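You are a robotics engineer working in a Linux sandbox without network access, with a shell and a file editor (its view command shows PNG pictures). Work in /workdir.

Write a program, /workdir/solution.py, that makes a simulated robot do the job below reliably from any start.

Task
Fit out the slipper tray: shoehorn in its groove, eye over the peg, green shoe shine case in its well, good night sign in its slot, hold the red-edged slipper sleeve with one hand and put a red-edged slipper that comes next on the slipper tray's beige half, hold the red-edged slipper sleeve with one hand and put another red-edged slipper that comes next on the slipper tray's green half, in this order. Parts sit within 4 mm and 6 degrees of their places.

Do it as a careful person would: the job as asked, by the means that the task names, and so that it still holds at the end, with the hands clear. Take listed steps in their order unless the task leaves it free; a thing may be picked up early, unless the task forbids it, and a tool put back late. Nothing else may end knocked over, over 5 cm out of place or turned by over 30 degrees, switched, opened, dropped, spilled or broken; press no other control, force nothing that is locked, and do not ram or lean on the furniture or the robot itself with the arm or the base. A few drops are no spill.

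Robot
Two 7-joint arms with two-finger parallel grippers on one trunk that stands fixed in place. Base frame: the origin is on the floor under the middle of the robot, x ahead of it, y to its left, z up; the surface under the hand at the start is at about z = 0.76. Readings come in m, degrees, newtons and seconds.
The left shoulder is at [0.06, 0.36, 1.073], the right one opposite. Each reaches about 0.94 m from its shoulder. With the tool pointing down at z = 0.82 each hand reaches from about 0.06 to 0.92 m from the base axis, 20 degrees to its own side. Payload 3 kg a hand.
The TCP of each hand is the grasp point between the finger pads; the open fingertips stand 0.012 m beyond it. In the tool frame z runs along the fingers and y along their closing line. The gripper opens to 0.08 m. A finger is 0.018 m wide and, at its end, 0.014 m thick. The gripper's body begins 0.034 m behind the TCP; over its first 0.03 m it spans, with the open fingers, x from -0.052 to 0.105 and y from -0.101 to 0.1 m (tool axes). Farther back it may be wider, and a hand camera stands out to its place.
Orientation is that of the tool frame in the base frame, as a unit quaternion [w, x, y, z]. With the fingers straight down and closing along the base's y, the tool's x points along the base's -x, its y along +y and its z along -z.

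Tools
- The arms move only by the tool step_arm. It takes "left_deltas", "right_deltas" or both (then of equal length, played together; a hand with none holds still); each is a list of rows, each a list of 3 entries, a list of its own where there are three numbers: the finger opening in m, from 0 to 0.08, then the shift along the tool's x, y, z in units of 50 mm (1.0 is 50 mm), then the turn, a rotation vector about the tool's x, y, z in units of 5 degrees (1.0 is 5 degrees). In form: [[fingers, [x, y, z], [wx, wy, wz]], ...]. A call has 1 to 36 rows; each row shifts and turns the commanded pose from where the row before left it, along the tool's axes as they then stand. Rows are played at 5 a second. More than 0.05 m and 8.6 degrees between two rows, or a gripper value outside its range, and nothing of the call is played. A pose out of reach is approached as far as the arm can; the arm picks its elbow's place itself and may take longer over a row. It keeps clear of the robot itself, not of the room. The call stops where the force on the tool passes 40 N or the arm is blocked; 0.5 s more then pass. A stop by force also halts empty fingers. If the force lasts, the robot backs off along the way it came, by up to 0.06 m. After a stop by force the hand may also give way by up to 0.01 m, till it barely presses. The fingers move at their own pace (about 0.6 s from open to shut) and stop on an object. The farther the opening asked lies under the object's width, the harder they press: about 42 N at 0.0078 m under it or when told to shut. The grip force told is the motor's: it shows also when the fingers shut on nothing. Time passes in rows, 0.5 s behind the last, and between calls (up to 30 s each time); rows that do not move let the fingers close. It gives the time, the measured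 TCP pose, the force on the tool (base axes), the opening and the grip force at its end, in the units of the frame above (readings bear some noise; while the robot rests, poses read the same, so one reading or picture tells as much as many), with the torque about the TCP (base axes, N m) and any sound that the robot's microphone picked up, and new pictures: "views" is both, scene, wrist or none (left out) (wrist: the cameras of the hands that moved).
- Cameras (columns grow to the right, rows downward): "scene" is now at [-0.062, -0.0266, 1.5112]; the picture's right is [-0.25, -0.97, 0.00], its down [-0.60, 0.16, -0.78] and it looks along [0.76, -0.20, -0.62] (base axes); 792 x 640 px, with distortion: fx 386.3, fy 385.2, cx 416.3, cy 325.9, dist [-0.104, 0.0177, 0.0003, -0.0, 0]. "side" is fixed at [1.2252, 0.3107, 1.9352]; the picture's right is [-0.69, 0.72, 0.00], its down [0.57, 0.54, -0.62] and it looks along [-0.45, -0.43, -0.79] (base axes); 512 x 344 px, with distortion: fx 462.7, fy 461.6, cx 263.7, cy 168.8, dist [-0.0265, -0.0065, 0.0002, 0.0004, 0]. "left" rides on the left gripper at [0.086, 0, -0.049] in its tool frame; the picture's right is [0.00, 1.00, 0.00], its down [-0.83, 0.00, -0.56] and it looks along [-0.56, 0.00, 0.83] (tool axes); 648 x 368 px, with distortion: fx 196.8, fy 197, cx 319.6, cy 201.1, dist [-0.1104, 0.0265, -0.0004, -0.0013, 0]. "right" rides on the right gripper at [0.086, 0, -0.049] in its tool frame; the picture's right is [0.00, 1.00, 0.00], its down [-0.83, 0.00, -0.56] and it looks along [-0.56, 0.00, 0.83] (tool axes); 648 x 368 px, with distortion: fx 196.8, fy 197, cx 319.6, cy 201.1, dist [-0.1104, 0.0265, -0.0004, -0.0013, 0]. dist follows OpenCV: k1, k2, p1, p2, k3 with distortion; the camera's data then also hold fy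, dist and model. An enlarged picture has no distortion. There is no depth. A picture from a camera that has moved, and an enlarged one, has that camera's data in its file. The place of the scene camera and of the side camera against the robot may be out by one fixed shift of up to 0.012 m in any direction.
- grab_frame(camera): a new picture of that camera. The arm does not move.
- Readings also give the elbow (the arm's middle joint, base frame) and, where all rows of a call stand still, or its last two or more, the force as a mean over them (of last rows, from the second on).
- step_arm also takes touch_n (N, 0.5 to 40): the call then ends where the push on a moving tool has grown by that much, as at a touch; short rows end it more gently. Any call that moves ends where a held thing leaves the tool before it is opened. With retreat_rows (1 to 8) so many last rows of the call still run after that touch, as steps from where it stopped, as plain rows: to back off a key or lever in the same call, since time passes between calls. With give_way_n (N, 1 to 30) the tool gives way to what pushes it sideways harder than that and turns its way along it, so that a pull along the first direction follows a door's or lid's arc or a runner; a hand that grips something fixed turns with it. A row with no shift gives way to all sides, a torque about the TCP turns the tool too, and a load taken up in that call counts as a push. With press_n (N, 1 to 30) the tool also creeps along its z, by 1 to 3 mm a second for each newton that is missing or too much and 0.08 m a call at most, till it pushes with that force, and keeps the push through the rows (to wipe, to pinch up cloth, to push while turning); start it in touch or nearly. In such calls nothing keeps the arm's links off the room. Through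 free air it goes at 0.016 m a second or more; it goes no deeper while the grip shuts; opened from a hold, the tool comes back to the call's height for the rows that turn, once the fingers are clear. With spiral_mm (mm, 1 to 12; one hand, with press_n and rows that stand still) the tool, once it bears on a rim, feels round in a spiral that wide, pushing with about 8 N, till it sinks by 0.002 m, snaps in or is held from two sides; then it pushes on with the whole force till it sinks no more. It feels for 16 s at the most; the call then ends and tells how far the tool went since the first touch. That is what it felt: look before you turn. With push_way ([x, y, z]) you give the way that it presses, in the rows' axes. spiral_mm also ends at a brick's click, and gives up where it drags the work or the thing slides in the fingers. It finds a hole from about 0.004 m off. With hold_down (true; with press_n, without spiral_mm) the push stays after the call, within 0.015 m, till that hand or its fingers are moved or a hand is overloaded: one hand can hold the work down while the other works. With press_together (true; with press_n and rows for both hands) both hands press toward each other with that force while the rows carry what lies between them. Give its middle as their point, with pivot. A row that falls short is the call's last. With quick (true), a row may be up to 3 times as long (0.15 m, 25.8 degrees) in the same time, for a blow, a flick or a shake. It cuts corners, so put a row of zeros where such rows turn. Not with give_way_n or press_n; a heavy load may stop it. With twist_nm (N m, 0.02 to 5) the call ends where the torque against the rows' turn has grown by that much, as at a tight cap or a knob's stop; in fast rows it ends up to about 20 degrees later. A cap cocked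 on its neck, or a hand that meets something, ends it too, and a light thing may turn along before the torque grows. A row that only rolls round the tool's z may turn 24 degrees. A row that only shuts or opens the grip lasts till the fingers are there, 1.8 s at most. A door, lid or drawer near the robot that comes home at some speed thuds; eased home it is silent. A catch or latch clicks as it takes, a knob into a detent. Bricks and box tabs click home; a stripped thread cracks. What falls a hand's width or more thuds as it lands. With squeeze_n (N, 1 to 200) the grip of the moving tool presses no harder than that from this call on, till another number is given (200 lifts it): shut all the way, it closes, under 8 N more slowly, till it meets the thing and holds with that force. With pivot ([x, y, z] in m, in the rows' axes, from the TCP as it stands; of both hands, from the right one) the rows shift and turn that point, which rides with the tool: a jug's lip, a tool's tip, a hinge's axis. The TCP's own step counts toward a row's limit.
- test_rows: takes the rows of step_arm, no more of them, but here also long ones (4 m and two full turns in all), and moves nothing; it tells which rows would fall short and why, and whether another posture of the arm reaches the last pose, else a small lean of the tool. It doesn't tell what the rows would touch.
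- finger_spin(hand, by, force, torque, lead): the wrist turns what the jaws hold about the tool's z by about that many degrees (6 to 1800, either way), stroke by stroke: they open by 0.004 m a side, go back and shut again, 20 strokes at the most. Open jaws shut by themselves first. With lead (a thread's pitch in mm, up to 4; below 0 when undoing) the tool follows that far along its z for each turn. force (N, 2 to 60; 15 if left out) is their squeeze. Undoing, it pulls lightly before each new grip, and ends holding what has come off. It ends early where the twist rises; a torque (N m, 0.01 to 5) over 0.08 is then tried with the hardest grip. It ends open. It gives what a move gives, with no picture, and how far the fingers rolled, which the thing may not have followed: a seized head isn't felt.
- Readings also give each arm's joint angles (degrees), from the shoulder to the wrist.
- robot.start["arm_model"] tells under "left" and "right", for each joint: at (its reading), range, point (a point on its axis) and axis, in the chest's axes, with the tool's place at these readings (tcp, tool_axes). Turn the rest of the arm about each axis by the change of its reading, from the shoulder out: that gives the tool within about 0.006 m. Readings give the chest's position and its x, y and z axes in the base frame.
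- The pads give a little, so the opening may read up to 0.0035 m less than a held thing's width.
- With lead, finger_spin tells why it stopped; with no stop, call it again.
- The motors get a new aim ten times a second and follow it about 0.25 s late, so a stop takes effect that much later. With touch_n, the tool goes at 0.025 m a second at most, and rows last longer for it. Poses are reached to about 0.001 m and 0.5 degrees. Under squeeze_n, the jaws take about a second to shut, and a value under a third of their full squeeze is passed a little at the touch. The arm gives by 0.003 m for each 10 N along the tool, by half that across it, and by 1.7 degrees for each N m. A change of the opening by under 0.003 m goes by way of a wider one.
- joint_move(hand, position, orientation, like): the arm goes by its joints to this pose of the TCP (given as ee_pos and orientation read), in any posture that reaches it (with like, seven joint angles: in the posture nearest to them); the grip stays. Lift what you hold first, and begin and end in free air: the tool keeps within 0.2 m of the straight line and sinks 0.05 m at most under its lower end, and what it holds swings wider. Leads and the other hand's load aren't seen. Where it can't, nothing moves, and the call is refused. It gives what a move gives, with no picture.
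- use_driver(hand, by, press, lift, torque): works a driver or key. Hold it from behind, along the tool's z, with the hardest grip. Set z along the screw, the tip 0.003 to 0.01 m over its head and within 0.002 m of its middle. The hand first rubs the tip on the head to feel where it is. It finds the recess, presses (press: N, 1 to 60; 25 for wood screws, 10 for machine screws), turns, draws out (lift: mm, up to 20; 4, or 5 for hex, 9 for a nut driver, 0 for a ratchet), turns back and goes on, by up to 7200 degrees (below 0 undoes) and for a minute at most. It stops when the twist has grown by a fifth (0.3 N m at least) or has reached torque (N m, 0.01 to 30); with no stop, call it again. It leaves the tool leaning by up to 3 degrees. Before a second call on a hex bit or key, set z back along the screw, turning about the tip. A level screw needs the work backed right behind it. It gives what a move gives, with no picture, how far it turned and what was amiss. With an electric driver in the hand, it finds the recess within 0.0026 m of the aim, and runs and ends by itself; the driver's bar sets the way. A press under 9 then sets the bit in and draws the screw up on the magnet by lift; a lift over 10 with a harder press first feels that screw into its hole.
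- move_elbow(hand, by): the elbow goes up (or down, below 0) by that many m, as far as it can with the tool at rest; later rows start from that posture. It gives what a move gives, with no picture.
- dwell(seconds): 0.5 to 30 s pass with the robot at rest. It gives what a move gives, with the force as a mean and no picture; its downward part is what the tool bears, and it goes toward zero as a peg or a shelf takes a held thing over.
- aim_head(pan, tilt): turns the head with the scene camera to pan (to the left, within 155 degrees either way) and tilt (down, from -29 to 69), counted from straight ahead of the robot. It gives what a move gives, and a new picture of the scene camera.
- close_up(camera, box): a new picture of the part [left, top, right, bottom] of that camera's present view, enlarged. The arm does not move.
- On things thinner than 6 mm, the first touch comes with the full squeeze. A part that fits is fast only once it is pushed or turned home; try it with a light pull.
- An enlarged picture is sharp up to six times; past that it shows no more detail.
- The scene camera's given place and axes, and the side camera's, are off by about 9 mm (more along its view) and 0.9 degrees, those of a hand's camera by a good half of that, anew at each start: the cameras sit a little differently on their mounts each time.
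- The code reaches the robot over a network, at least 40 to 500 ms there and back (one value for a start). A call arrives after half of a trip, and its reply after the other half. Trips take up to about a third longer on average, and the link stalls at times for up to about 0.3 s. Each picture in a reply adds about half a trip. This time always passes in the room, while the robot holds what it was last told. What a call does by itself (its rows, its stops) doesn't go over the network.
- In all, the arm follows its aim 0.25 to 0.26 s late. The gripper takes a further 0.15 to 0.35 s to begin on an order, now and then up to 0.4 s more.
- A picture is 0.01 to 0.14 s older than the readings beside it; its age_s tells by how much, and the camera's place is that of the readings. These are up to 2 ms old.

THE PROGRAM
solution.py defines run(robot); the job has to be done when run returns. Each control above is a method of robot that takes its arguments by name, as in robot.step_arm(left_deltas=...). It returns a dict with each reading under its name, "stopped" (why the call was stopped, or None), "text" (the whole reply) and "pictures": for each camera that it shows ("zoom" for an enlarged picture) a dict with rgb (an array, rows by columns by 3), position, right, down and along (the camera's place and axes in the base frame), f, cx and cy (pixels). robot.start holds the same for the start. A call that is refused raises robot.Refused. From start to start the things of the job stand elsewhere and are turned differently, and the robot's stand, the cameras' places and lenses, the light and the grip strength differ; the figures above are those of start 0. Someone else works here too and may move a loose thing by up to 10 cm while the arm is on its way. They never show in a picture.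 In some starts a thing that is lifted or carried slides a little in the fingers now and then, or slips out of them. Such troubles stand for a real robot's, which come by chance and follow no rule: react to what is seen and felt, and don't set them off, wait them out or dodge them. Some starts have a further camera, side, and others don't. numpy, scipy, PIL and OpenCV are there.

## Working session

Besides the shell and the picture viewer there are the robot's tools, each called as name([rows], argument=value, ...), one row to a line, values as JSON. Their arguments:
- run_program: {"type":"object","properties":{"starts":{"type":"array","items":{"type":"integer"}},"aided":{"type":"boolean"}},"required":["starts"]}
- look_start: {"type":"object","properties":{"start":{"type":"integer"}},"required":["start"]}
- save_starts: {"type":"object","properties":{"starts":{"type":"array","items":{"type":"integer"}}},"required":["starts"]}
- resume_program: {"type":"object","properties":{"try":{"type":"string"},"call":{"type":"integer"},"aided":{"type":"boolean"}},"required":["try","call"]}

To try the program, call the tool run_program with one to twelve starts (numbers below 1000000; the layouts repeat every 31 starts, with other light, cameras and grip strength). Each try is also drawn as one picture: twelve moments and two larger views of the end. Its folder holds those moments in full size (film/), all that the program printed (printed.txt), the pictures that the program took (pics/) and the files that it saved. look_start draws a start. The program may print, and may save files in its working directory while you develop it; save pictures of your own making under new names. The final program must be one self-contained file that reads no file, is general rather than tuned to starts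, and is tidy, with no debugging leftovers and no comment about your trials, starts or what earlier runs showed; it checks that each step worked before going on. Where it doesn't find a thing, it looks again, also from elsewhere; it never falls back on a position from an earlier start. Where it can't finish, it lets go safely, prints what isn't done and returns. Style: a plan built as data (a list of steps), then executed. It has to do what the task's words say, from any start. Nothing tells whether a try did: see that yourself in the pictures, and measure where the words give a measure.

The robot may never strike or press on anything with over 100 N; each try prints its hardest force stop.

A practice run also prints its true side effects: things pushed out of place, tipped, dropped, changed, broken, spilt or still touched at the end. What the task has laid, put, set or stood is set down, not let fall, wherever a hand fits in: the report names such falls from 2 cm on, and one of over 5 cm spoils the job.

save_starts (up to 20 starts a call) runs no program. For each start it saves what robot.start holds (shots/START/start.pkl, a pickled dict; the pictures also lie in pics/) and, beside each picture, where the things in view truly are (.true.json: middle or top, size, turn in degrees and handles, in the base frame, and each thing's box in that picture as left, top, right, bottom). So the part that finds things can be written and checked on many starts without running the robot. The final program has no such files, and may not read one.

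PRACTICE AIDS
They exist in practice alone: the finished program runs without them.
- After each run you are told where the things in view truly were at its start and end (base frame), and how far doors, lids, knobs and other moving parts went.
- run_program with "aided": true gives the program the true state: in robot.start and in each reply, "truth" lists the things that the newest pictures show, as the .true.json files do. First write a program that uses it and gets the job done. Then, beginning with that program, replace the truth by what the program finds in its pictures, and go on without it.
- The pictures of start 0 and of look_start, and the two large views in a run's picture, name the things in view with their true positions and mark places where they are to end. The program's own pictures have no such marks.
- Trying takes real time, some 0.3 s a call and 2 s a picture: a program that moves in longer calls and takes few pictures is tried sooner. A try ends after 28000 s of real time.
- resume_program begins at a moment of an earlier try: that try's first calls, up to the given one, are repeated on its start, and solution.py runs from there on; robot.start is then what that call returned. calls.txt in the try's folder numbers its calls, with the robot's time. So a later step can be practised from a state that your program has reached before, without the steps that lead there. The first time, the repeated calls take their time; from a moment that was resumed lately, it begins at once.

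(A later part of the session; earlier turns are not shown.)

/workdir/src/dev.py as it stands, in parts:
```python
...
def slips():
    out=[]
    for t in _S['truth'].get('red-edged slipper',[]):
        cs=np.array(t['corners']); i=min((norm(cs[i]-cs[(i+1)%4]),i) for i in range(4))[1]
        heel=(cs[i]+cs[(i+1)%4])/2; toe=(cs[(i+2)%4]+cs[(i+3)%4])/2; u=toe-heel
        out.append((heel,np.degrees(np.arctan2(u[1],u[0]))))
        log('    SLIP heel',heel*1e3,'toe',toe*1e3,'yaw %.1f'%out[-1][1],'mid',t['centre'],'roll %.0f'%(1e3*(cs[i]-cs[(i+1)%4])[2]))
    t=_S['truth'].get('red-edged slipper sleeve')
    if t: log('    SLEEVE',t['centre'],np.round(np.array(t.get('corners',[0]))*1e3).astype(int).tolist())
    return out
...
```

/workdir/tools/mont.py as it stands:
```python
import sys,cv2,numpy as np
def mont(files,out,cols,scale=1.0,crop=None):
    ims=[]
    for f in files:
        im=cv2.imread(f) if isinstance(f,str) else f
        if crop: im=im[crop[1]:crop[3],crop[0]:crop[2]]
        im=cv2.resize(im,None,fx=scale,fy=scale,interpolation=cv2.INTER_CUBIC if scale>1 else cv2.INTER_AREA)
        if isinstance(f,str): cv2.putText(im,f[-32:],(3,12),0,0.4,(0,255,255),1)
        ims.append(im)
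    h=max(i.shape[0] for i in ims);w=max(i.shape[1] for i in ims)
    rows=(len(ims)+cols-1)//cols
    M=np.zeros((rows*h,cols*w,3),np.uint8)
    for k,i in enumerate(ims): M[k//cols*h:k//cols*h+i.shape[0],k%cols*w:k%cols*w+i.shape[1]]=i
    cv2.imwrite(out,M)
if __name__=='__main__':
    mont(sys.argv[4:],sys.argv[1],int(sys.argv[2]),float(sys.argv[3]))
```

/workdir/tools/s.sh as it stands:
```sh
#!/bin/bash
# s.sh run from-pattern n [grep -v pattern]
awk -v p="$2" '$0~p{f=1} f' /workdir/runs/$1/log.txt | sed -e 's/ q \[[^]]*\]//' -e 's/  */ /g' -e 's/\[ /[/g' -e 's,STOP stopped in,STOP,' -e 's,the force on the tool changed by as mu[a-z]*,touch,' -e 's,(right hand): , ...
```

View /tmp/m.png

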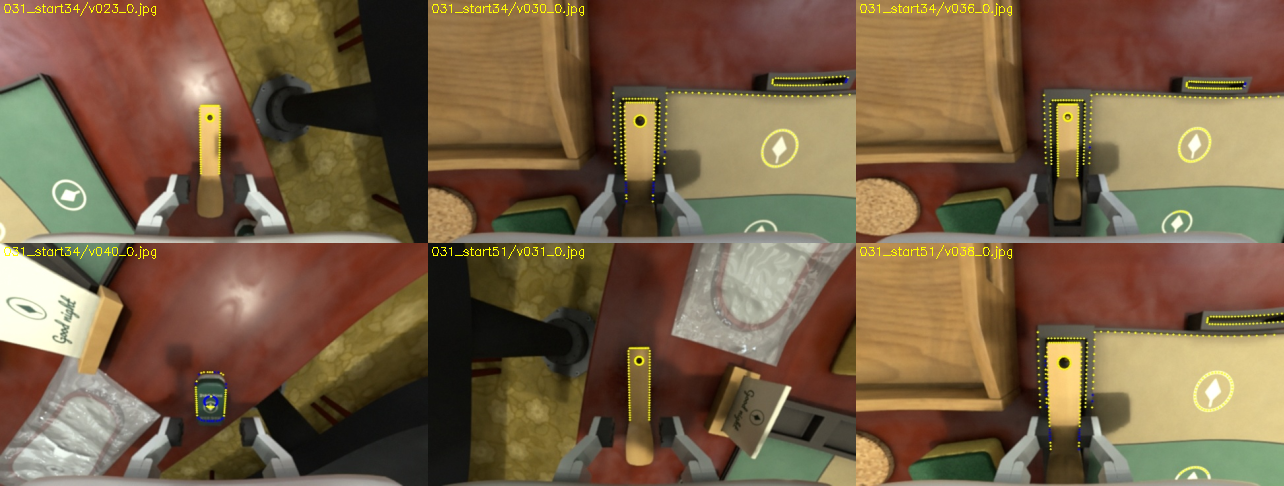

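```bash
cd /workdir && f(){ W=${W:-135} tools/s.sh "$@" | sed -e 's/ w[0-9.]*\/\([0-9.]*\) g[0-9]*\// \1 g/'; }; grep -h "spot good" runs/031*/log.txt | awk '{print $1,$6,$7,$8,$9,$NF}' | paste -sd';' | cut -c1-900; for s in 51 38; do W=260 f 031_start$s 'sign in its' 5; done; grep -h "fit is_seated" runs/031*/log.txt | sed -e 's/  */ /g' | awk '$6<0.9' | cut -c1-110; f 031_start56 'case in its' 22 'spot|trim' | tail -9
```

```text
19.8 [ 597.3 -146.7 765.3 157.8];79.3 [ 597. -146.7 765.3 157.7];84.9 [ 597.4 -146.4 765.3 ];91.7 [ 597.2 -146.8 765.3 157.8];98.1 [ 596.9 -147.2 765.3 157.9];107.4 None    None;114.7 [ 596.8 -146.6 765.3 157.7];121.5 [ 597.3 -146.9 765.3 157.9];127.3 [ 597.5 -146.4 765.3 ];134.2 [ 597.2 -146.8 765.3 157.9];140.8 [ 596.9 -147.5 765.3 ];150.2 [650.4 29.4 765.3 0. -0.3];157.2 [ 596.8 -146.7 765.3 157.8];163.5 [ 597.5 -146.5 765.3 157.8];169.2 [ 597.2 -146.6 765.3 ];175.9 [ 597.3 -147. 765.3 157.9];15.8 [624.6 -91.6 764.9 -0. 15.1];15.5 [ 720.1 -795.6 765.2 11.5];15.3 [636.3 22. 764.7 0. 1.9];99.9 None    None;107.3 [ 782.9 -779.5 764.7 19.6];17.5 [ 617.3 -168.4 765. 28.4];16.0 [ 632.1 -166.4 764.5 ];15.6 [647.2 9.6 764.7 -0. 166.6];91.3 None    None;98.3 [622.6 8.9 764.7 -0. 178.3];19.9 [ 637. -189.7 764.7 164.2];67.8 [ 638.2 -185.6 764.7 164.2];14.0 [ 784.9 -776.6 764.5 19.9];17.0 [ 628.4
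85.3 == put the good night sign in its slot
85.3 #64 test right hand would fall short: row 10, 11, 12 (row 10: joint 2, 7 at its end (1 is at the shoulder); short by 0.05 m and 3.0 degrees; another posture of the arm reaches the last pose)
85.3 PRINT put the good night sign in its slot: there is no way to grip the good night sign
86.6 #65 move<regroup<carry_out r 1 [693.8 6.4 849.8 179.2 11.3 0.2] F [0.3, 0.4, -0.5] 42.6 g0 
86.6 #66 test right hand would fall short: row 9, 10, 11, 12 (row 9: joint 2, 7 at its end (1 is at the shoulder); short by 0.009 m and 1.0 degrees; another posture of the arm reaches the last pose)
91.0 == put the good night sign in its slot
99.9 #57 move<travel<pick r 35 [636.2 21.5 855.5 182.4 39.9 0.3] F [-0.3, -0.1, 0.2] 79.3 g0 
99.9 fit examine #59 share 0.30 change [-8.4 -0.1 -0. -0. 8.6 -0.2] at [627.9 21.6 764.7 -0.1 8.6 1.8]
99.9 fit examine #59 share 0.18 change [2.4 2.4 0. 0. -3.8 4.6] at [647.2 24.8 765.8 -0.1 -12.8 6.5]
99.9 fit examine #59 share 0.31 change [-1. -1. -0. 0. 1.3 -0.3] at [626.8 20.7 765.5 -0.2 10.3 1.7]
 103.4 fit is_seated #79 share 0.87 change [-0.2 0.2 0.6 -0.1 -0. 0.1] at [ 940.2 -274.7 765.7 -0.1 -0. -0.8]
 91.0 fit is_seated #55 share 0.78 change [-0. 0.3 0.5 0.1 -0.4 0.3] at [695.5 5.6 772.5 0.1 -0.4 -1. ]
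 82.5 fit is_seated #53 share 0.85 change [ 0.1 -0.5 0.5 -0.8 -0.3 -0.4] at [ 699.2 -145.7 772.7 -0.8 -0.3 -1.
 87.2 fit is_seated #66 share 0.86 change [-0.2 -0.3 0.3 0.5 0.5 0.4] at [691.6 5.7 772.2 0.5 0.5 -1.7]
 123.9 fit is_seated #74 share 0.82 change [-0.6 0.3 0.3 -0.3 -0. -0. ] at [710.5 -94.7 772.1 -0.3 -0. -0.7]
 166.8 fit is_seated #101 share 0.82 change [-0.8 0.4 0.5 -0.3 0.2 0.1] at [705.4 -93.6 772.4 -0.3 0.2 -1.3]
 82.5 fit is_seated #53 share 0.80 change [ 1.6 -0.6 0.2 0.1 -0.6 -0.3] at [705.1 -95.7 771.7 0.1 -0.6 -1.3]
 94.5 fit is_seated #59 share 0.87 change [-0.9 0. -0.2 -0.1 -0.3 0.1] at [ 707.4 -144.3 771.6 -0.1 -0.3 -0.5]
 84.0 fit is_seated #55 share 0.87 change [-0. 0.2 0.6 0.7 -0.2 -0.4] at [690.9 6.5 772.3 0.7 -0.2 -2.1]
91.3 #55 feel<insert<fit_part r 8 [707.3 -144.2 796.4 -0.7 11.5 -0.2] F [-0.1, 0.4, -0.2] 33.1 g38 STOP row 8 touch 
93.0 #56 grip<let_go<insert r 2 [707.3 -144.2 796.3 -0.7 11.5 -0.2] F [0.5, 0.9, -0.3] 42.2 g0 
94.5 #57 move<nudge<let_go r 3 [707.9 -144.3 836.8 -0.7 11.4 -0.2] F [0.1, 0.3, -0.5] 42.2 g0 
94.5 fit is_seated #59 share 0.87 change [-0.9 0. -0.2 -0.1 -0.3 0.1] at [707.4 -144.3 771.6 -0.1 -0.3 -0.5]
94.5 fit check_tray #59 share 0.62 change [-3.3 0.1 -0.4 -0. 0. -0. ] at [795.8 -323.1 759.4 -0. 0. -0.7]
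94.5 fit check_tray #59 share 0.68 change [-1.5 0.1 -0.3 -0. -0. -0. ] at [804.7 -323.2 759.4 -0. -0. -0.7]
94.5 fit check_tray #59 share 0.62 change [3.7 0.2 -0.4 -0. 0. -0. ] at [795.8 -323.1 759.4 -0. 0. -0.7]
94.5 fit check_tray #59 share 0.35 change [-3.1 2. -0. 0. 0. 0.5] at [796. -314.3 759.7 0. 0. -0.1]
94.5 fit check_tray #59 share 0.40 change [-3.4 0.5 -0.1 0. 0. 0.1] at [795.8 -329.7 759.6 0. 0. -0.5]
```

```bash
cd /workdir && f(){ W=${W:-135} tools/s.sh "$@" | sed -e 's/ w[0-9.]*\/\([0-9.]*\) g[0-9]*\// \1 g/'; }; f 031_start42 'sign in its' 11 'spot|trim'| tail -6; f 031_start47 'case in its' 22 'spot|trim|check_tray|PRINT' | tail -15;  f 031_start49 'shoehorn in its' 60 'spot|trim|check_tray|PRINT|draw_tray' | sed -n 5,12p
```

```text
117.8 #78 grip<pick<fit_part r 2 [617.5 -168.5 805.4 208.8 40.3 0.1] F [-0.1, 0.0, 0.3] 69.6 g34 
119.2 #79 move<nudge<pick r 3 [618.2 -168.5 820.8 208.8 40.3 0.1] F [0.5, 0.3, -0.2] 69.2 g33 
123.0 #80 move<travel<insert r 12 [920.6 -326.9 826.6 179.2 39.7 -0.2] F [0.8, 0.0, 2.3] 68.9 g33 
123.0 fit gauge #82 share 0.27 change [-0.3 0.1 -0.8 0. 1.8 -0.1] at [919.8 -326.9 827. 168.1 -0.9 63.8]
123.0 PRINT put the good night sign in its slot: the good night sign cannot be made out in the fingers
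125.3 #83 move<insert<fit_part r 3 [920.5 -327.2 826.6 179.2 39.8 -0.2] F [0.2, 0.5, 2.5] 68.9 g32 
69.4 #49 grip<pick<fit_part r 2 [628.3 -145. 784.2 -2.1 12.2 -0.1] F [0.3, 0.2, -0.8] 59.5 g20 
70.7 #50 move<nudge<pick r 3 [628.1 -144.9 799.7 -2.1 12.2 -0.1] F [-0.1, 0.4, 0.2] 59.5 g20 
74.4 #51 move<travel<insert r 15 [693.9 46.3 823.1 87.9 12.2 -0.1] F [-0.3, -0.7, 0.1] 59.4 g20 
74.4 fit gauge #53 share 0.45 change [9. -0. -3.3 -0. -8. 0. ] at [693.6 38.2 828.2 122.7 -127.4 4.6]
76.3 #54 move<insert<fit_part r 3 [693.8 47.3 823.4 87.9 12.2 -0.2] F [0.4, -0.5, -0.1] 59.4 g20 
76.3 fit gauge #56 share 0.47 change [8.5 0. -2.9 -0. -7.3 0. ] at [693.5 39.6 828. 122.5 -127.1 5.4]
78.3 #57 move<insert<fit_part r 3 [692.9 47.2 822.2 87.9 12.2 -0.1] F [0.3, 0.3, 0.1] 59.4 g20 
78.3 fit gauge #59 share 0.82 change [-0.9 -0. 4. 0. -0.8 -0.1] at [692.9 47.3 818.1 119.1 -123.4 11.9]
81.1 #60 move<insert<fit_part r 7 [691.9 8.2 810.4 87.9 12.7 -0.2] F [0.8, -0.1, 0.2] 59.4 g20 
84.4 #62 feel<insert<fit_part r 8 [691.8 5.8 801. 88. 12.7 -0.2] F [0.6, 0.9, -0.1] 59.4 g20 STOP row 8 touch 
85.9 #63 grip<let_go<insert r 2 [691.8 5.8 800.9 88. 12.7 -0.2] F [-0.5, -0.4, 0.9] 68.3 g0 
87.2 #64 move<nudge<let_go r 3 [693. 5.9 840.1 88. 12.7 -0.2] F [-0.5, -0.8, -0.3] 68.3 g0 
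87.2 fit is_seated #66 share 0.86 change [-0.2 -0.3 0.3 0.5 0.5 0.4] at [691.6 5.7 772.2 0.5 0.5 -1.7]
87.2 == put the good night sign in its slot
91.3 #68 move<travel<pick r 12 [646.9 10.6 855.1 167. 40.1 0.1] F [-0.2, -1.0, 0.3] 80.0 g0 
58.4 #33 feel<pick<fit_part r 4 [557.9 -127.9 777.5 99.7 25.2 0.1] F [-0.1, -0.3, 0.0] 35.7 g0 
60.2 #34 grip<pick<fit_part r 2 [557.8 -127.9 777.4 99.7 25.2 0.1] F [0.4, -0.3, -0.2] 21.5 g22 
61.7 #35 move<nudge<pick r 3 [558.3 -128. 793. 99.7 25.2 0.1] F [0.4, -1.0, 0.7] 0.0 g17 
62.8 #36 move<travel<insert r 14 [559.4 -128.8 795.2 99.6 25.3 -0. ] F [0.2, -0.7, 1.5] 0.0 g17 STOP row 1 the held thing left 
64.3 #37 move<regroup<carry_out r 3 [558.1 -128.4 848.5 99.7 25.1 0.1] F [0.1, 0.0, -0.6] 0.0 g17 
67.8 #38 move<travel<survey r 13 [660. -199.4 1051.7 0. 22.3 0. ] F [-0.3, -0.9, 0.1] 0.0 g17 
75.2 #41 move<travel<pick r 13 [559.8 -127.4 827.6 99.2 24.8 0.1] F [-0.2, 0.8, 0.9] 36.3 g0 
75.2 fit examine #43 share 1.00 change [0.4 0.3 -0. 0. -0. -0. ] at [568. -181.5 759.8 -0. -0. -81. ]
```

```bash
cd /workdir && f(){ W=${W:-125} tools/s.sh "$@" | sed -e 's/ w\([0-9.]*\)\/\([0-9.]*\) g\([0-9]*\)\/\([0-9]*\)/ L\1,\3 R\2,\4/' -e 's/ F \[[^]]*\]//'; }; for s in 33 44 49 52 59; do echo "== $s $(grep HASH runs/031_start$s/log.txt)"; f 031_start$s 'beige half' 400 'spot' | awk '/PEEK/{p=$0; n=0; next} p&&/SLIP/{print p,"|",$0; n++; if(n==2)p=""} /PRINT|==/{c++; if(c>1) exit}' | sed -e 's/SLIP heel//' -e 's/^[0-9.]* PEEK//' -e 's/| [0-9.]* /|/' | grep -v "76[34]\. *\] toe" | cut -c1-130; done
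```

```text
== 33    0.0 HASH 3
== 44    0.0 HASH 2
== 49    0.0 HASH 2
== 52    0.0 HASH 0
== 59    0.0 HASH 2
```

```bash
cd /workdir && grep -c PEEK runs/031*/log.txt | paste -sd' '; f(){ W=${W:-135} tools/s.sh "$@" | sed -e 's/ w\([0-9.]*\)\/\([0-9.]*\) g\([0-9]*\)\/\([0-9]*\)/ L\1,\3 R\2,\4/' -e 's/ F \[[^]]*\]//'; }; f 031_start33 'beige half' 62 'spot|trim|redness|--|76[34]\. *\] toe' | tail -36
```

```text
runs/031_start31/log.txt:0 runs/031_start33/log.txt:0 runs/031_start34/log.txt:0 runs/031_start38/log.txt:0 runs/031_start42/log.txt:0 runs/031_start44/log.txt:0 runs/031_start47/log.txt:0 runs/031_start49/log.txt:0 runs/031_start51/log.txt:0 runs/031_start52/log.txt:0 runs/031_start56/log.txt:0 runs/031_start59/log.txt:0
148.3 #101 move<travel<pinch_heel r 24 [590.8 -10.6 823.6 89.8 -0.2 0.1] L1.5,24 R79.9,0 
148.3 fit pinch_heel #103 share 1.00 change [-0. 0.3 4. -1.1 -1.3 -0.3] at [590.8 -3.6 767.6 0.2 -1.9 89.5]
150.0 #104 move<pinch_heel r 2 [590.1 -9.5 788.4 89.8 -0.2 0.1] L1.5,24 R79.9,0 
153.1 #106 feel<pinch_heel r 8 [590.8 -9.6 778.4 89.8 -0.2 0.1] L1.5,24 R79.9,0 
154.4 #107 move<pinch_heel r 3 [590.7 -0.3 778.5 89.3 0.4 0.2] L1.5,25 R79.9,0 
156.8 #108 grip<pinch_heel r 4 [590.9 -0.4 779.5 89.2 0.3 0.2] L1.5,24 R66.6,23 
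158.1 #109 move<draw_out<_do r 3 [590.7 -9.2 794.2 89.2 1.8 0.1] L1.5,24 R66.1,21 
160.5 #110 move<draw_out<_do r 9 [589.9 -121.7 838.7 89.5 6.6 -0. ] L1.5,24 R66.2,23 
163.2 #111 move<draw_out<_do r 10 [587.8 -244.6 898.2 89.5 13.5 -0.1] L1.5,24 R66.1,22 
166.5 #112 move<draw_out<_do r 13 [590.2 -96.7 1093.2 89.3 45.1 0.1] L1.5,25 R65.7,20 
169.5 #113 move<_spread r 12 [763.4 -180.2 1054.8 89.3 45.2 -0. ] L1.5,24 R65.7,21 
171.8 #114 move<_spread r 8 [818.8 -307. 1035.1 89. 37.5 -0.1] L1.5,24 R65.2,21 
175.2 #115 move<_spread r 13 [847.6 -497.1 916.2 88.8 15.5 -0.1] L1.5,24 R59.1,21 
177.9 #116 move<_spread r 10 [859.4 -401.1 785.8 89. 0.1 -2. ] L1.5,24 R59.5,22 
177.9 fit gauge_slipper #118 share 0.40 change [3.7 -1.9 0.4 2.2 -1. -7.2] at [861.7 -401.5 774.3 1. -0.7 81.8]
177.9 fit check_tray #118 share 1.00 change [-0.2 0. -0. 0. -0. 0.4] at [796. -272.3 760.1 0. -0. -0.5]
177.9 SLIP heel [864. -404. 779.5] toe [865. -153. 771.] yaw 89.8 roll -3
177.9 SLEEVE [0.593, 0.212, 0.793] [[659, 67, 771], [659, 336, 848], [530, 351, 834], [521, 78, 766]]
179.4 #119 move<settle r 1 [860.1 -400.9 782.8 89.5 0.1 -3. ] L1.5,24 R59.7,22 
181.1 #120 feel<put_down<settle r 5 [859.7 -400.8 779.3 89.5 0.1 -3. ] L1.5,25 R59.7,22 STOP row 5 touch 
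182.9 #121 grip<put_down<settle r 3 [859.7 -400.8 779.6 89.5 0.1 -2.8] L1.5,24 R74.5,2 
184.3 #122 move<nudge<put_down r 3 [860.3 -401.5 829.1 89.5 0.1 -3. ] L1.5,24 R74.1,2 
186.0 #123 move<travel<lies_right r 5 [832.3 -303.5 926. 89.7 20. -0.4] L1.5,25 R74.1,1 
186.0 fit lies_right #125 share 0.14 change [7.8 -3.9 0.1 -0. -0. -0.7] at [864.2 -397. 765.7 0. -0.1 88.8]
186.0 fit check_tray #125 share 0.60 change [-1.4 -0.2 0.1 -0. 0. 1.8] at [794.6 -272.5 760.2 -0. 0. 1.3]
186.0 fit check_tray #125 share 0.51 change [-3. 2.4 0. -0. 0. 1.5] at [800.1 -269.9 760.1 -0. 0. 0.9]
186.0 fit check_tray #125 share 0.40 change [-1.4 -2.1 0.2 -0. 0. 2.2] at [787.6 -274.4 760.3 -0. 0. 1.7]
186.0 fit check_tray #125 share 0.78 change [-2. 12.8 0.1 -0. 0. 1.8] at [794.1 -252.5 760.2 -0. 0. 1.3]
186.0 fit check_tray #125 share 0.57 change [-1.5 5.8 0.1 -0. 0. 1.9] at [794.6 -273.5 760.2 -0. 0. 1.3]
186.0 SLIP heel [832. -302. 911.] toe [851.5 -115. 774.5] yaw 84.0 roll -2
186.0 SLEEVE [0.593, 0.213, 0.793] [[659, 67, 771], [659, 337, 848], [530, 351, 834], [521, 78, 766]]
186.0 PRINT beige half: the slipper for the beige half does not lie right
188.0 #126 move<regroup<carry_out r 1 [832.3 -304. 925.7 89.7 20. -0.4] L1.5,24 R74.1,1 
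193.5 #127 move<travel<find_heel r 24 [826.3 -442.3 872.1 -91.3 30.3 -0.3] L1.5,24 R0.0,18 
193.5 fit find_heel #129 share 1.00 change [0.5 -0.2 0.1 -0. -2.2 0.4] at [844.9 -373.2 763.5 1.7 -1.8 89.2]
193.5 SLIP heel [844. -373. 768.] toe [850. -127. 770.] yaw 88.6 roll 0
```

```bash
cd /workdir && f(){ W=${W:-135} tools/s.sh "$@" | sed -e 's/ w\([0-9.]*\)\/\([0-9.]*\) g\([0-9]*\)\/\([0-9]*\)/ L\1,\3 R\2,\4/' -e 's/ F \[[^]]*\]//'; }; for s in 33 44 49 52 59; do echo "== $s"; f 031_start$s 'beige half' 900 | awk '/fit pinch_heel/{printf "\nheel z %s ",$(NF-3)} /grip<pinch_heel/{match($0,/\[[^]]*\]/); split(substr($0,RSTART+1,RLENGTH-2),a," "); printf "tip %.1f ",a[3]-12.5} /grip<pinch_heel|draw_out|_spread|settle/{match($0,/R[0-9.]*,[0-9]*/); printf "%s ",substr($0,RSTART+1,RLENGTH-1)} /fit gauge_sl|fit lies_right/{printf "[%s %s] ",$3,$6} /PRINT/{printf "\n   %s",substr($0,1,100)}'; echo; done 2>&1 | cut -c1-230
```

```text
== 33

heel z 767.6 tip 767.0 66.6,23 66.1,21 66.2,23 66.1,22 65.7,20 65.7,21 65.2,21 59.1,21 59.5,22 [gauge_slipper 0.40] 59.7,22 59.7,22 74.5,2 [lies_right 0.14] 
   186.0 PRINT beige half: the slipper for the beige half does not lie right
heel z 765.4 tip 765.7 66.6,23 [gauge_slipper 0.93] 66.2,22 66.2,21 80.0,0 [lies_right 1.00] 
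   220.2 PRINT beige half: the slipper for the beige half does not lie right
heel z 764.9 tip 765.3 68.4,23 [gauge_slipper 1.00] 67.6,20 67.5,21 79.9,0 [lies_right 1.00] 
   251.2 PRINT beige half: the slipper for the beige half does not lie right
heel z 768.1 tip 768.6 67.7,24 [gauge_slipper 0.92] 67.2,21 67.3,22 80.0,0 [lies_right 1.00] 
   285.1 PRINT beige half: the slipper for the beige half does not lie right
heel z 0.3 tip 765.1 66.4,23 [gauge_slipper 0.95] 66.2,22 66.1,22 79.7,0 [lies_right 1.00] 
heel z 0.5 tip 760.2 67.6,23 67.5,23 67.5,22 67.4,22 66.9,22 66.7,21 66.9,21 67.0,22 67.0,21 [gauge_slipper 0.88] 67.0,22 67.0,21 79.7,0 [lies_right 1.00] 
   366.4 PRINT The slipper tray is fitted out.
== 44

heel z 766.7 tip 764.9 66.1,26 64.6,26 64.6,25 64.4,26 58.0,23 47.6,26 47.6,26 47.0,25 24.2,0 
   199.8 PRINT beige half: the right arm did not arrive: stopped in row 8 the held thing left the tool;
   216.1 PRINT beige half: the right arm did not arrive: out of reach
heel z 0.4 tip 760.2 66.7,26 66.9,25 66.6,25 65.3,27 60.4,25 59.1,26 58.6,25 51.5,25 47.4,25 
   283.7 PRINT beige half: the right arm did not arrive: out of reach
   288.7 PRINT beige half: the right arm did not arrive: out of reach
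heel z 767.5 
   313.7 PRINT beige half: the fingers met something on their way down to the heel
   313.7 PRINT Not done: hold the sleeve and put a slipper on the beige half; hold the sleeve and put a
== 49

heel z 767.5 tip 767.4 67.7,20 67.5,20 67.7,20 67.7,20 67.2,19 67.2,19 67.2,19 64.3,22 66.2,22 [gauge_slipper 1.00] 66.2,22 66.2,22 80.0,0 [lies_right 1.00] 
   292.7 PRINT beige half: the slipper for the beige half does not lie right
heel z 768.6 tip 769.3 69.8,22 [gauge_slipper 1.00] 69.7,21 69.3,21 80.1,0 [lies_right 1.00] 
   330.1 PRINT beige half: the slipper for the beige half does not lie right
heel z 764.9 tip 765.6 69.5,20 [gauge_slipper 1.00] 68.6,19 68.9,20 80.0,0 [lies_right 1.00] 
   368.6 PRINT beige half: the slipper for the beige half does not lie right
heel z 768.3 tip 769.0 68.4,21 [gauge_slipper 1.00] 68.2,20 68.4,21 79.9,0 [lies_right 1.00] 
   409.3 PRINT beige half: the slipper for the beige half does not lie right
heel z 766.4 tip 765.9 66.2,20 [gauge_slipper 1.00] 65.8,19 65.8,19 79.8,0 [lies_right 0.12] 
   448.7 PRINT beige half: the slipper for the beige half does not lie right
   448.7 PRINT Not done: hold the sleeve and put a slipper on the beige half; hold the sleeve and put a
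== 52

heel z 768. tip 766.5 70.6,18 70.1,17 70.1,16 67.8,18 67.5,18 67.6,18 67.5,19 67.6,19 67.6,19 [gauge_slipper 1.00] 67.6,20 67.6,20 80.1,0 [lies_right 1.00] 
   197.9 PRINT beige half: the slipper for the beige half does not lie right
heel z 766.9 tip 771.1 0.6,3 
   220.0 PRINT beige half: the fingers did not close on the heel
heel z 764.9 
   234.3 PRINT beige half: the right arm did not arrive: out of reach
heel z 765. 
   248.4 PRINT beige half: the right arm did not arrive: out of reach
heel z 764.7 
   262.7 PRINT beige half: the right arm did not arrive: out of reach
   262.7 PRINT Not done: hold the sleeve and put a slipper on the beige half; hold the sleeve and put a
== 59

   215.4 PRINT beige half: the right arm did not arrive: out of reach
heel z 761.8 tip 761.5 65.0,25 63.7,26 63.8,26 63.9,28 57.1,25 45.8,27 45.8,27 45.6,26 24.6,0 
   267.9 PRINT beige half: the right arm did not arrive: stopped in row 7 the held thing left the tool;
   348.0 PRINT beige half: the heel does not come out of the sleeve
   408.9 PRINT beige half: the heel does not come out of the sleeve
   469.9 PRINT beige half: the heel does not come out of the sleeve
   469.9 PRINT Not done: hold the sleeve and put a slipper on the beige half; hold the sleeve and put a
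```

```bash
cd /workdir && f(){ W=${W:-125} tools/s.sh "$@" | sed -e 's/ w\([0-9.]*\)\/\([0-9.]*\) g\([0-9]*\)\/\([0-9]*\)/ R\2/' -e 's/ F \[[^]]*\]//'; }; f 031_start49 'grip<pinch_heel' 200 'SLEEVE|76[34]\. *\] toe|redness|--|travel|trim|regroup|draw_out|nudge|feel<pinch|move<pinch|find_heel|PRINT' | grep -v "fit check_tray.*share 0.[0-5]" | uniq | sed -n 5,32p; cd runs; ls 031_start49/v*_1.jpg | tail -22 | xargs -n1 basename | paste -sd' '
```

```text
280.5 #156 move<_spread r 10 [856.6 -401.4 785.1 88.5 -0. -1. ] R66.2 
280.5 fit gauge_slipper #158 share 1.00 change [12.5 -0. -3.1 -1.4 0.8 -0. ] at [857.1 -392.9 769.6 -2.5 -1.2 88.5]
280.5 fit check_tray #158 share 1.00 change [-2. -5.8 0.1 -0. 0. 1.3] at [792.3 -285.6 760. -0. 0. -0.3]
280.5 SLIP heel [856.5 -401. 777.5] toe [863.5 -155. 770. ] yaw 88.4 roll -3
284.6 #159 move<settle r 7 [857.2 -427.2 782.9 89.5 -0.1 -1.9] R66.2 
287.5 #161 feel<put_down<settle r 5 [856.6 -426.1 782.7 89.5 -0.1 -1.9] R66.2 STOP row 3 touch 
289.4 #162 grip<put_down<settle r 3 [856.4 -425.7 783. 89.5 -0.1 -1.9] R80.0 
292.7 fit lies_right #166 share 1.00 change [-8.5 -0.2 0.7 -0.2 0.2 0. ] at [857.3 -426.1 766.1 -0.3 0. 89.5]
292.7 fit check_tray #166 share 0.94 change [2. 5.1 0.1 -0. 0. -1.4] at [794.3 -273.6 760. -0. 0. -1.7]
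292.7 SLIP heel [857. -425.5 772. ] toe [859.5 -179.5 770. ] yaw 89.4 roll 0
301.8 SLIP heel [857. -425.5 772. ] toe [859.5 -179.5 770. ] yaw 89.4 roll 0
308.7 fit pinch_heel #173 share 1.00 change [0. 1.6 5.2 0.3 1.9 -1.9] at [856.9 -425.7 768.6 -1.3 1.7 89.3]
317.7 #177 grip<pinch_heel r 4 [857. -420.9 781.8 89.2 -0.2 -0.1] R69.8 
319.2 fit gauge_slipper #180 share 1.00 change [6.4 0.1 -1.6 0.5 1.8 0. ] at [856.3 -419.3 776.6 -0.7 1.5 89.2]
319.2 SLIP heel [856. -423.5 781.5] toe [859.5 -177.5 770.5] yaw 89.2 roll 1
322.6 #181 move<settle r 4 [855.8 -409.9 784. 88.4 -0.3 -0.9] R69.7 
324.8 #182 feel<put_down<settle r 5 [855.7 -409.6 778.2 88.4 -0.3 -0.8] R69.3 STOP row 5 touch 
326.7 #183 grip<put_down<settle r 3 [855.7 -409.6 778.2 88.4 -0.3 -0.8] R80.1 
330.1 fit lies_right #187 share 1.00 change [-3.8 0.2 -1.2 0.1 -0.5 -0.1] at [855.5 -410.9 764.2 0.4 -0.3 88.3]
330.1 fit check_tray #187 share 1.00 change [-0.5 0.4 0.3 -0. 0. 0.1] at [793.9 -273.2 760.1 -0. 0. -1.6]
330.1 SLIP heel [856. -411. 768.] toe [863. -165. 770.] yaw 88.4 roll 0
339.2 SLIP heel [856. -411. 768.] toe [863. -165. 770.] yaw 88.4 roll 0
346.3 fit pinch_heel #194 share 1.00 change [0. 0.2 1.7 0.5 0.2 -0.6] at [855.5 -411.1 764.9 0.2 0.5 88.2]
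356.7 #199 grip<pinch_heel r 4 [856.8 -407.8 778.1 88.3 -0.2 -0.1] R69.5 
358.3 fit gauge_slipper #202 share 1.00 change [7.4 -0.5 -2.4 0.2 1.6 0.5] at [856.7 -404. 772.2 -0.9 1.2 88.8]
358.3 fit check_tray #202 share 0.94 change [-1.7 -6.2 0.1 -0. 0. 0.9] at [792. -279.3 760. -0. 0. -0.7]
358.3 SLIP heel [856. -409.5 779. ] toe [861.5 -163. 770. ] yaw 88.7 roll 0
361.1 #203 move<settle r 3 [855.2 -415.2 783. 88.9 -0.3 -0.9] R68.6 
v087_1.jpg v094_1.jpg v101_1.jpg v105_1.jpg v112_1.jpg v119_1.jpg v131_1.jpg v140_1.jpg v158_1.jpg v166_1.jpg v170_1.jpg v180_1.jpg v187_1.jpg v191_1.jpg v202_1.jpg v209_1.jpg v213_1.jpg v225_1.jpg v233_1.jpg v237_1.jpg v248_1.jpg v257_1.jpg
```

```bash
cd /workdir/runs && ls 031_start44/film 031_start59/film | paste -sd' '; python3 ../tools/mont.py /tmp/m.png 3 0.66 031_start49/v158_{0,1}.jpg 031_start49/v166_0.jpg 031_start33/v118_{0,1}.jpg 031_start56/v059_0.jpg
```

```text
031_start44/film: 00_0s.png 01_26s.png 02_53s.png 03_72s.png 04_91s.png 05_108s.png 06_136s.png 07_163s.png 08_194s.png 09_235s.png 10_295s.png 11_328s.png  031_start59/film: 00_0s.png 01_34s.png 02_56s.png 03_76s.png 04_99s.png 05_127s.png 06_170s.png 07_214s.png 08_266s.png 09_313s.png 10_393s.png 11_486s.png
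```

View /tmp/m.png

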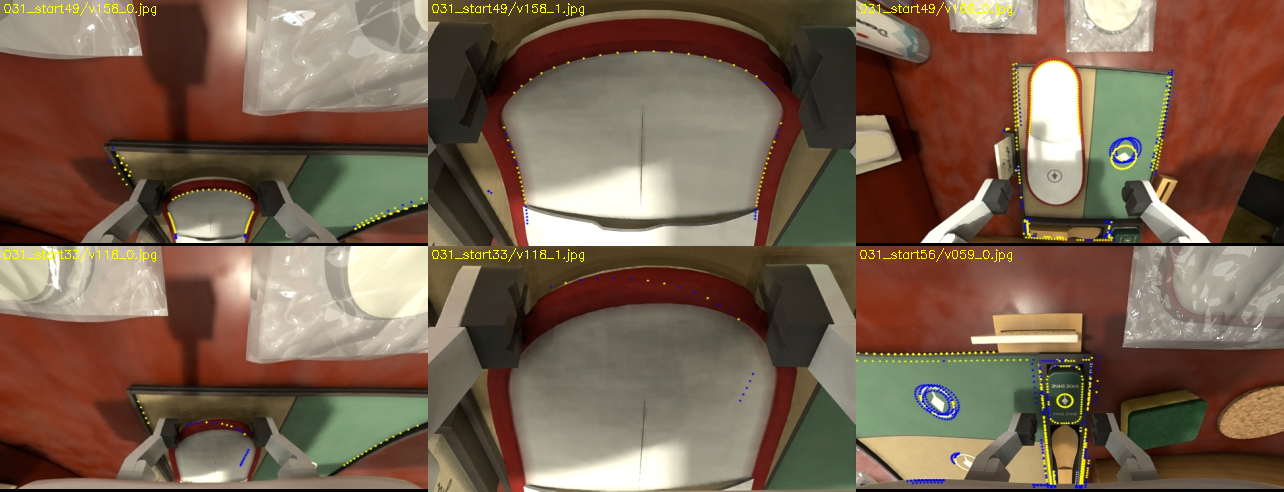

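```bash
cd /workdir && for s in 47 59 52 44; do echo == $s; grep -B2 "PRINT.*out of reach" runs/031_start$s/log.txt | grep -v PRINT | head -2 | sed -e 's/  */ /g' -e 's/<lay_slipper[<a-z_]*//' | cut -c1-190; done; f(){ W=${W:-150} tools/s.sh "$@" | sed -e 's/ w\([0-9.]*\)\/\([0-9.]*\) g\([0-9]*\)\/\([0-9]*\)/ L\1,\3/' ; }; f 031_start47 'beige half' 40 'SLEEVE|76[34]\. *\] toe|--|press<_pinch|move<_pinch|spot' | head -26
```

```text
== 47
 258.0 fit pinch_heel #162 share 0.81 change [ 4.2 -2.7 -4.9 0.8 -0.2 9.1] at [1015.5 -785.8 758.2 0.6 -0.6 -39.6]
 259.7 #163 move<pinch_heel<g r 13 [ 797.4 -683.9 823.2 -48.8 -0.1 0. ] F [0.7, 0.4, -0.2] w1.6/79.8 g20/0 q [-23, 76, -3, 32, 3, 72, 24] 
== 59
 214.1 #125 press<drag_heel r 15 [588.3 117.1 775.2 -94.4 30.6 0.2] F [-0.7, 9.4, 12.1] w1.7/0.3 g4/0 q [31, 49, 13, 98, 45, 18, 90] 
 215.4 #126 move<nudge<drag_heel r 3 [588.1 101.1 789.5 -94.4 30.1 0.2] F [-0.2, 0.6, 0.5] w1.7/0.3 g4/0 q [30, 46, 12, 101, 45, 19, 90] 
== 52
 232.9 fit pinch_heel #145 share 1.00 change [-0.1 0.9 2. -0.2 -0.3 -0.6] at [ 872. -405.3 764.9 0. -0.4 90.8]
 234.3 #146 move<pinch_heel<g r 2 [ 864. -410.5 810.7 91.3 -0.1 -0.2] F [-0.2, 0.0, 0.6] w1.6/80.1 g29/0 q [-6, 83, 11, 22, -11, 76, -93] 
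== 44
 212.3 spot slipper for the beige half [421.1 382.1 759.7 0. -0. 4. ]
 216.1 #141 move<travel<find_heel r 24 [532.3 58.1 971.2 82.1 25.7 0.1] F [0.6, 0.2, 0.0] w1.4/0.0 g37/0 q [17, 40, 40, 83, -35, 91, -20] 
125.0 == hold the sleeve and put a slipper on the beige half
133.3 #90 move<travel<find_sleeve r 34 [588.9 94.1 959.5 -90. 42.3 0.2] F [-0.4, -0.2, 0.2] L80.0,0 
137.8 #92 move<hold_sleeve l 15 [589.7 347.9 802.4 -90.5 0.2 -0. ] F [-0.2, -0.2, 0.1] L30.0,0 
137.8 fit > #93 share 0.97 change [-0.1 -0. 0. -0. -0. 0. ] at [589.1 63.4 760. 0. -0. 89.7]
137.8 fit > #93 share 0.92 change [-0.1 0.2 0. -0. -0. -0.1] at [589. 63.4 760. 0. -0. 89.7]
141.2 #95 feel<_pinch<hold_sleeve l 9 [589.8 347.2 790.4 -90.5 0.2 -0. ] F [0.4, 1.2, 1.5] L30.0,0 STOP row 5 (left hand): touch 
149.4 #97 grip<_pinch<hold_sleeve l 6 [589.6 346.8 790.1 -90.2 -0.2 0.3] F [-0.3, 0.2, 7.7] L2.1,3 
149.4 PINCH plain t6.7 w2.1 g3
152.3 #99 feel<_pinch<hold_sleeve l 9 [589.9 347.7 790.6 -90.2 -0. -0.2] F [-0.7, -0.1, -0.1] L30.3,0 STOP row 5 (left hand): touch 
160.5 PINCH press t6.7 w1.8 g4
163.5 #103 feel<_pinch<hold_sleeve l 9 [590.5 348.3 790.2 -90.2 -0.1 0.1] F [0.6, 0.1, 2.4] L29.7,0 STOP row 5 (left hand): touch 
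168.1 #105 grip<_pinch<hold_sleeve l 6 [590.7 347.4 790. -90.3 0. 0.2] F [1.1, 0.8, 4.0] L1.6,20 
168.1 PINCH plain t3.1 w1.6 g20
170.8 #106 move<hold_sleeve l 10 [589.3 415.7 867.5 -90.3 0.4 -0.1] F [-0.1, 0.2, -0.9] L1.6,20 
172.2 #107 move<travel<find_heel r 4 [586.3 135.2 872.1 -90.1 30.4 0.1] F [-0.5, -0.3, -0.4] L1.6,20 
172.2 fit find_heel #109 share 0.79 change [-0.2 2.4 0.1 -0. -1.4 -3.7] at [591.3 195.5 763.3 1. -1.2 80.1]
172.2 SLIP heel [596. 197.5 765.5] toe [588. 433.5 833.5] yaw 91.9 roll -1
172.2 SLIP heel [597. 196. 772.] toe [587.5 431.5 841.5] yaw 92.3 roll 0
172.2 redness [3. 4. 3. 4. 3. 4.]
174.1 #110 move<drag_heel r 2 [577.5 130.2 797.2 -100.1 30. -0.3] F [0.6, 0.5, -0.4] L1.6,20 
176.2 #111 move<drag_heel r 7 [593.8 209.3 797.5 -99.8 29.8 0.1] F [0.0, 0.1, 0.0] L1.6,20 
178.1 #112 feel<drag_heel r 13 [594.8 209.3 791.4 -100. 29.9 0.1] F [0.5, -0.1, 1.8] L1.6,20 STOP row 6 touch 
179.6 #113 press<drag_heel r 4 [594.6 209.3 788.9 -99.9 30.1 0.2] F [0.8, 1.5, 4.3] L1.6,20 
183.6 #114 press<drag_heel r 17 [594.1 114.1 775.2 -99.9 30.3 0. ] F [-0.4, 5.1, 5.6] L1.6,20 
184.9 #115 move<nudge<drag_heel r 3 [593.7 101. 791.8 -99.9 30.2 0.1] F [0.1, 0.2, 0.4] L1.6,20 
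186.4 #116 move<travel<find_heel r 4 [580.3 48.9 873.9 -100. 29.8 -0.1] F [-0.6, -0.2, -0.1] L1.6,19 
```

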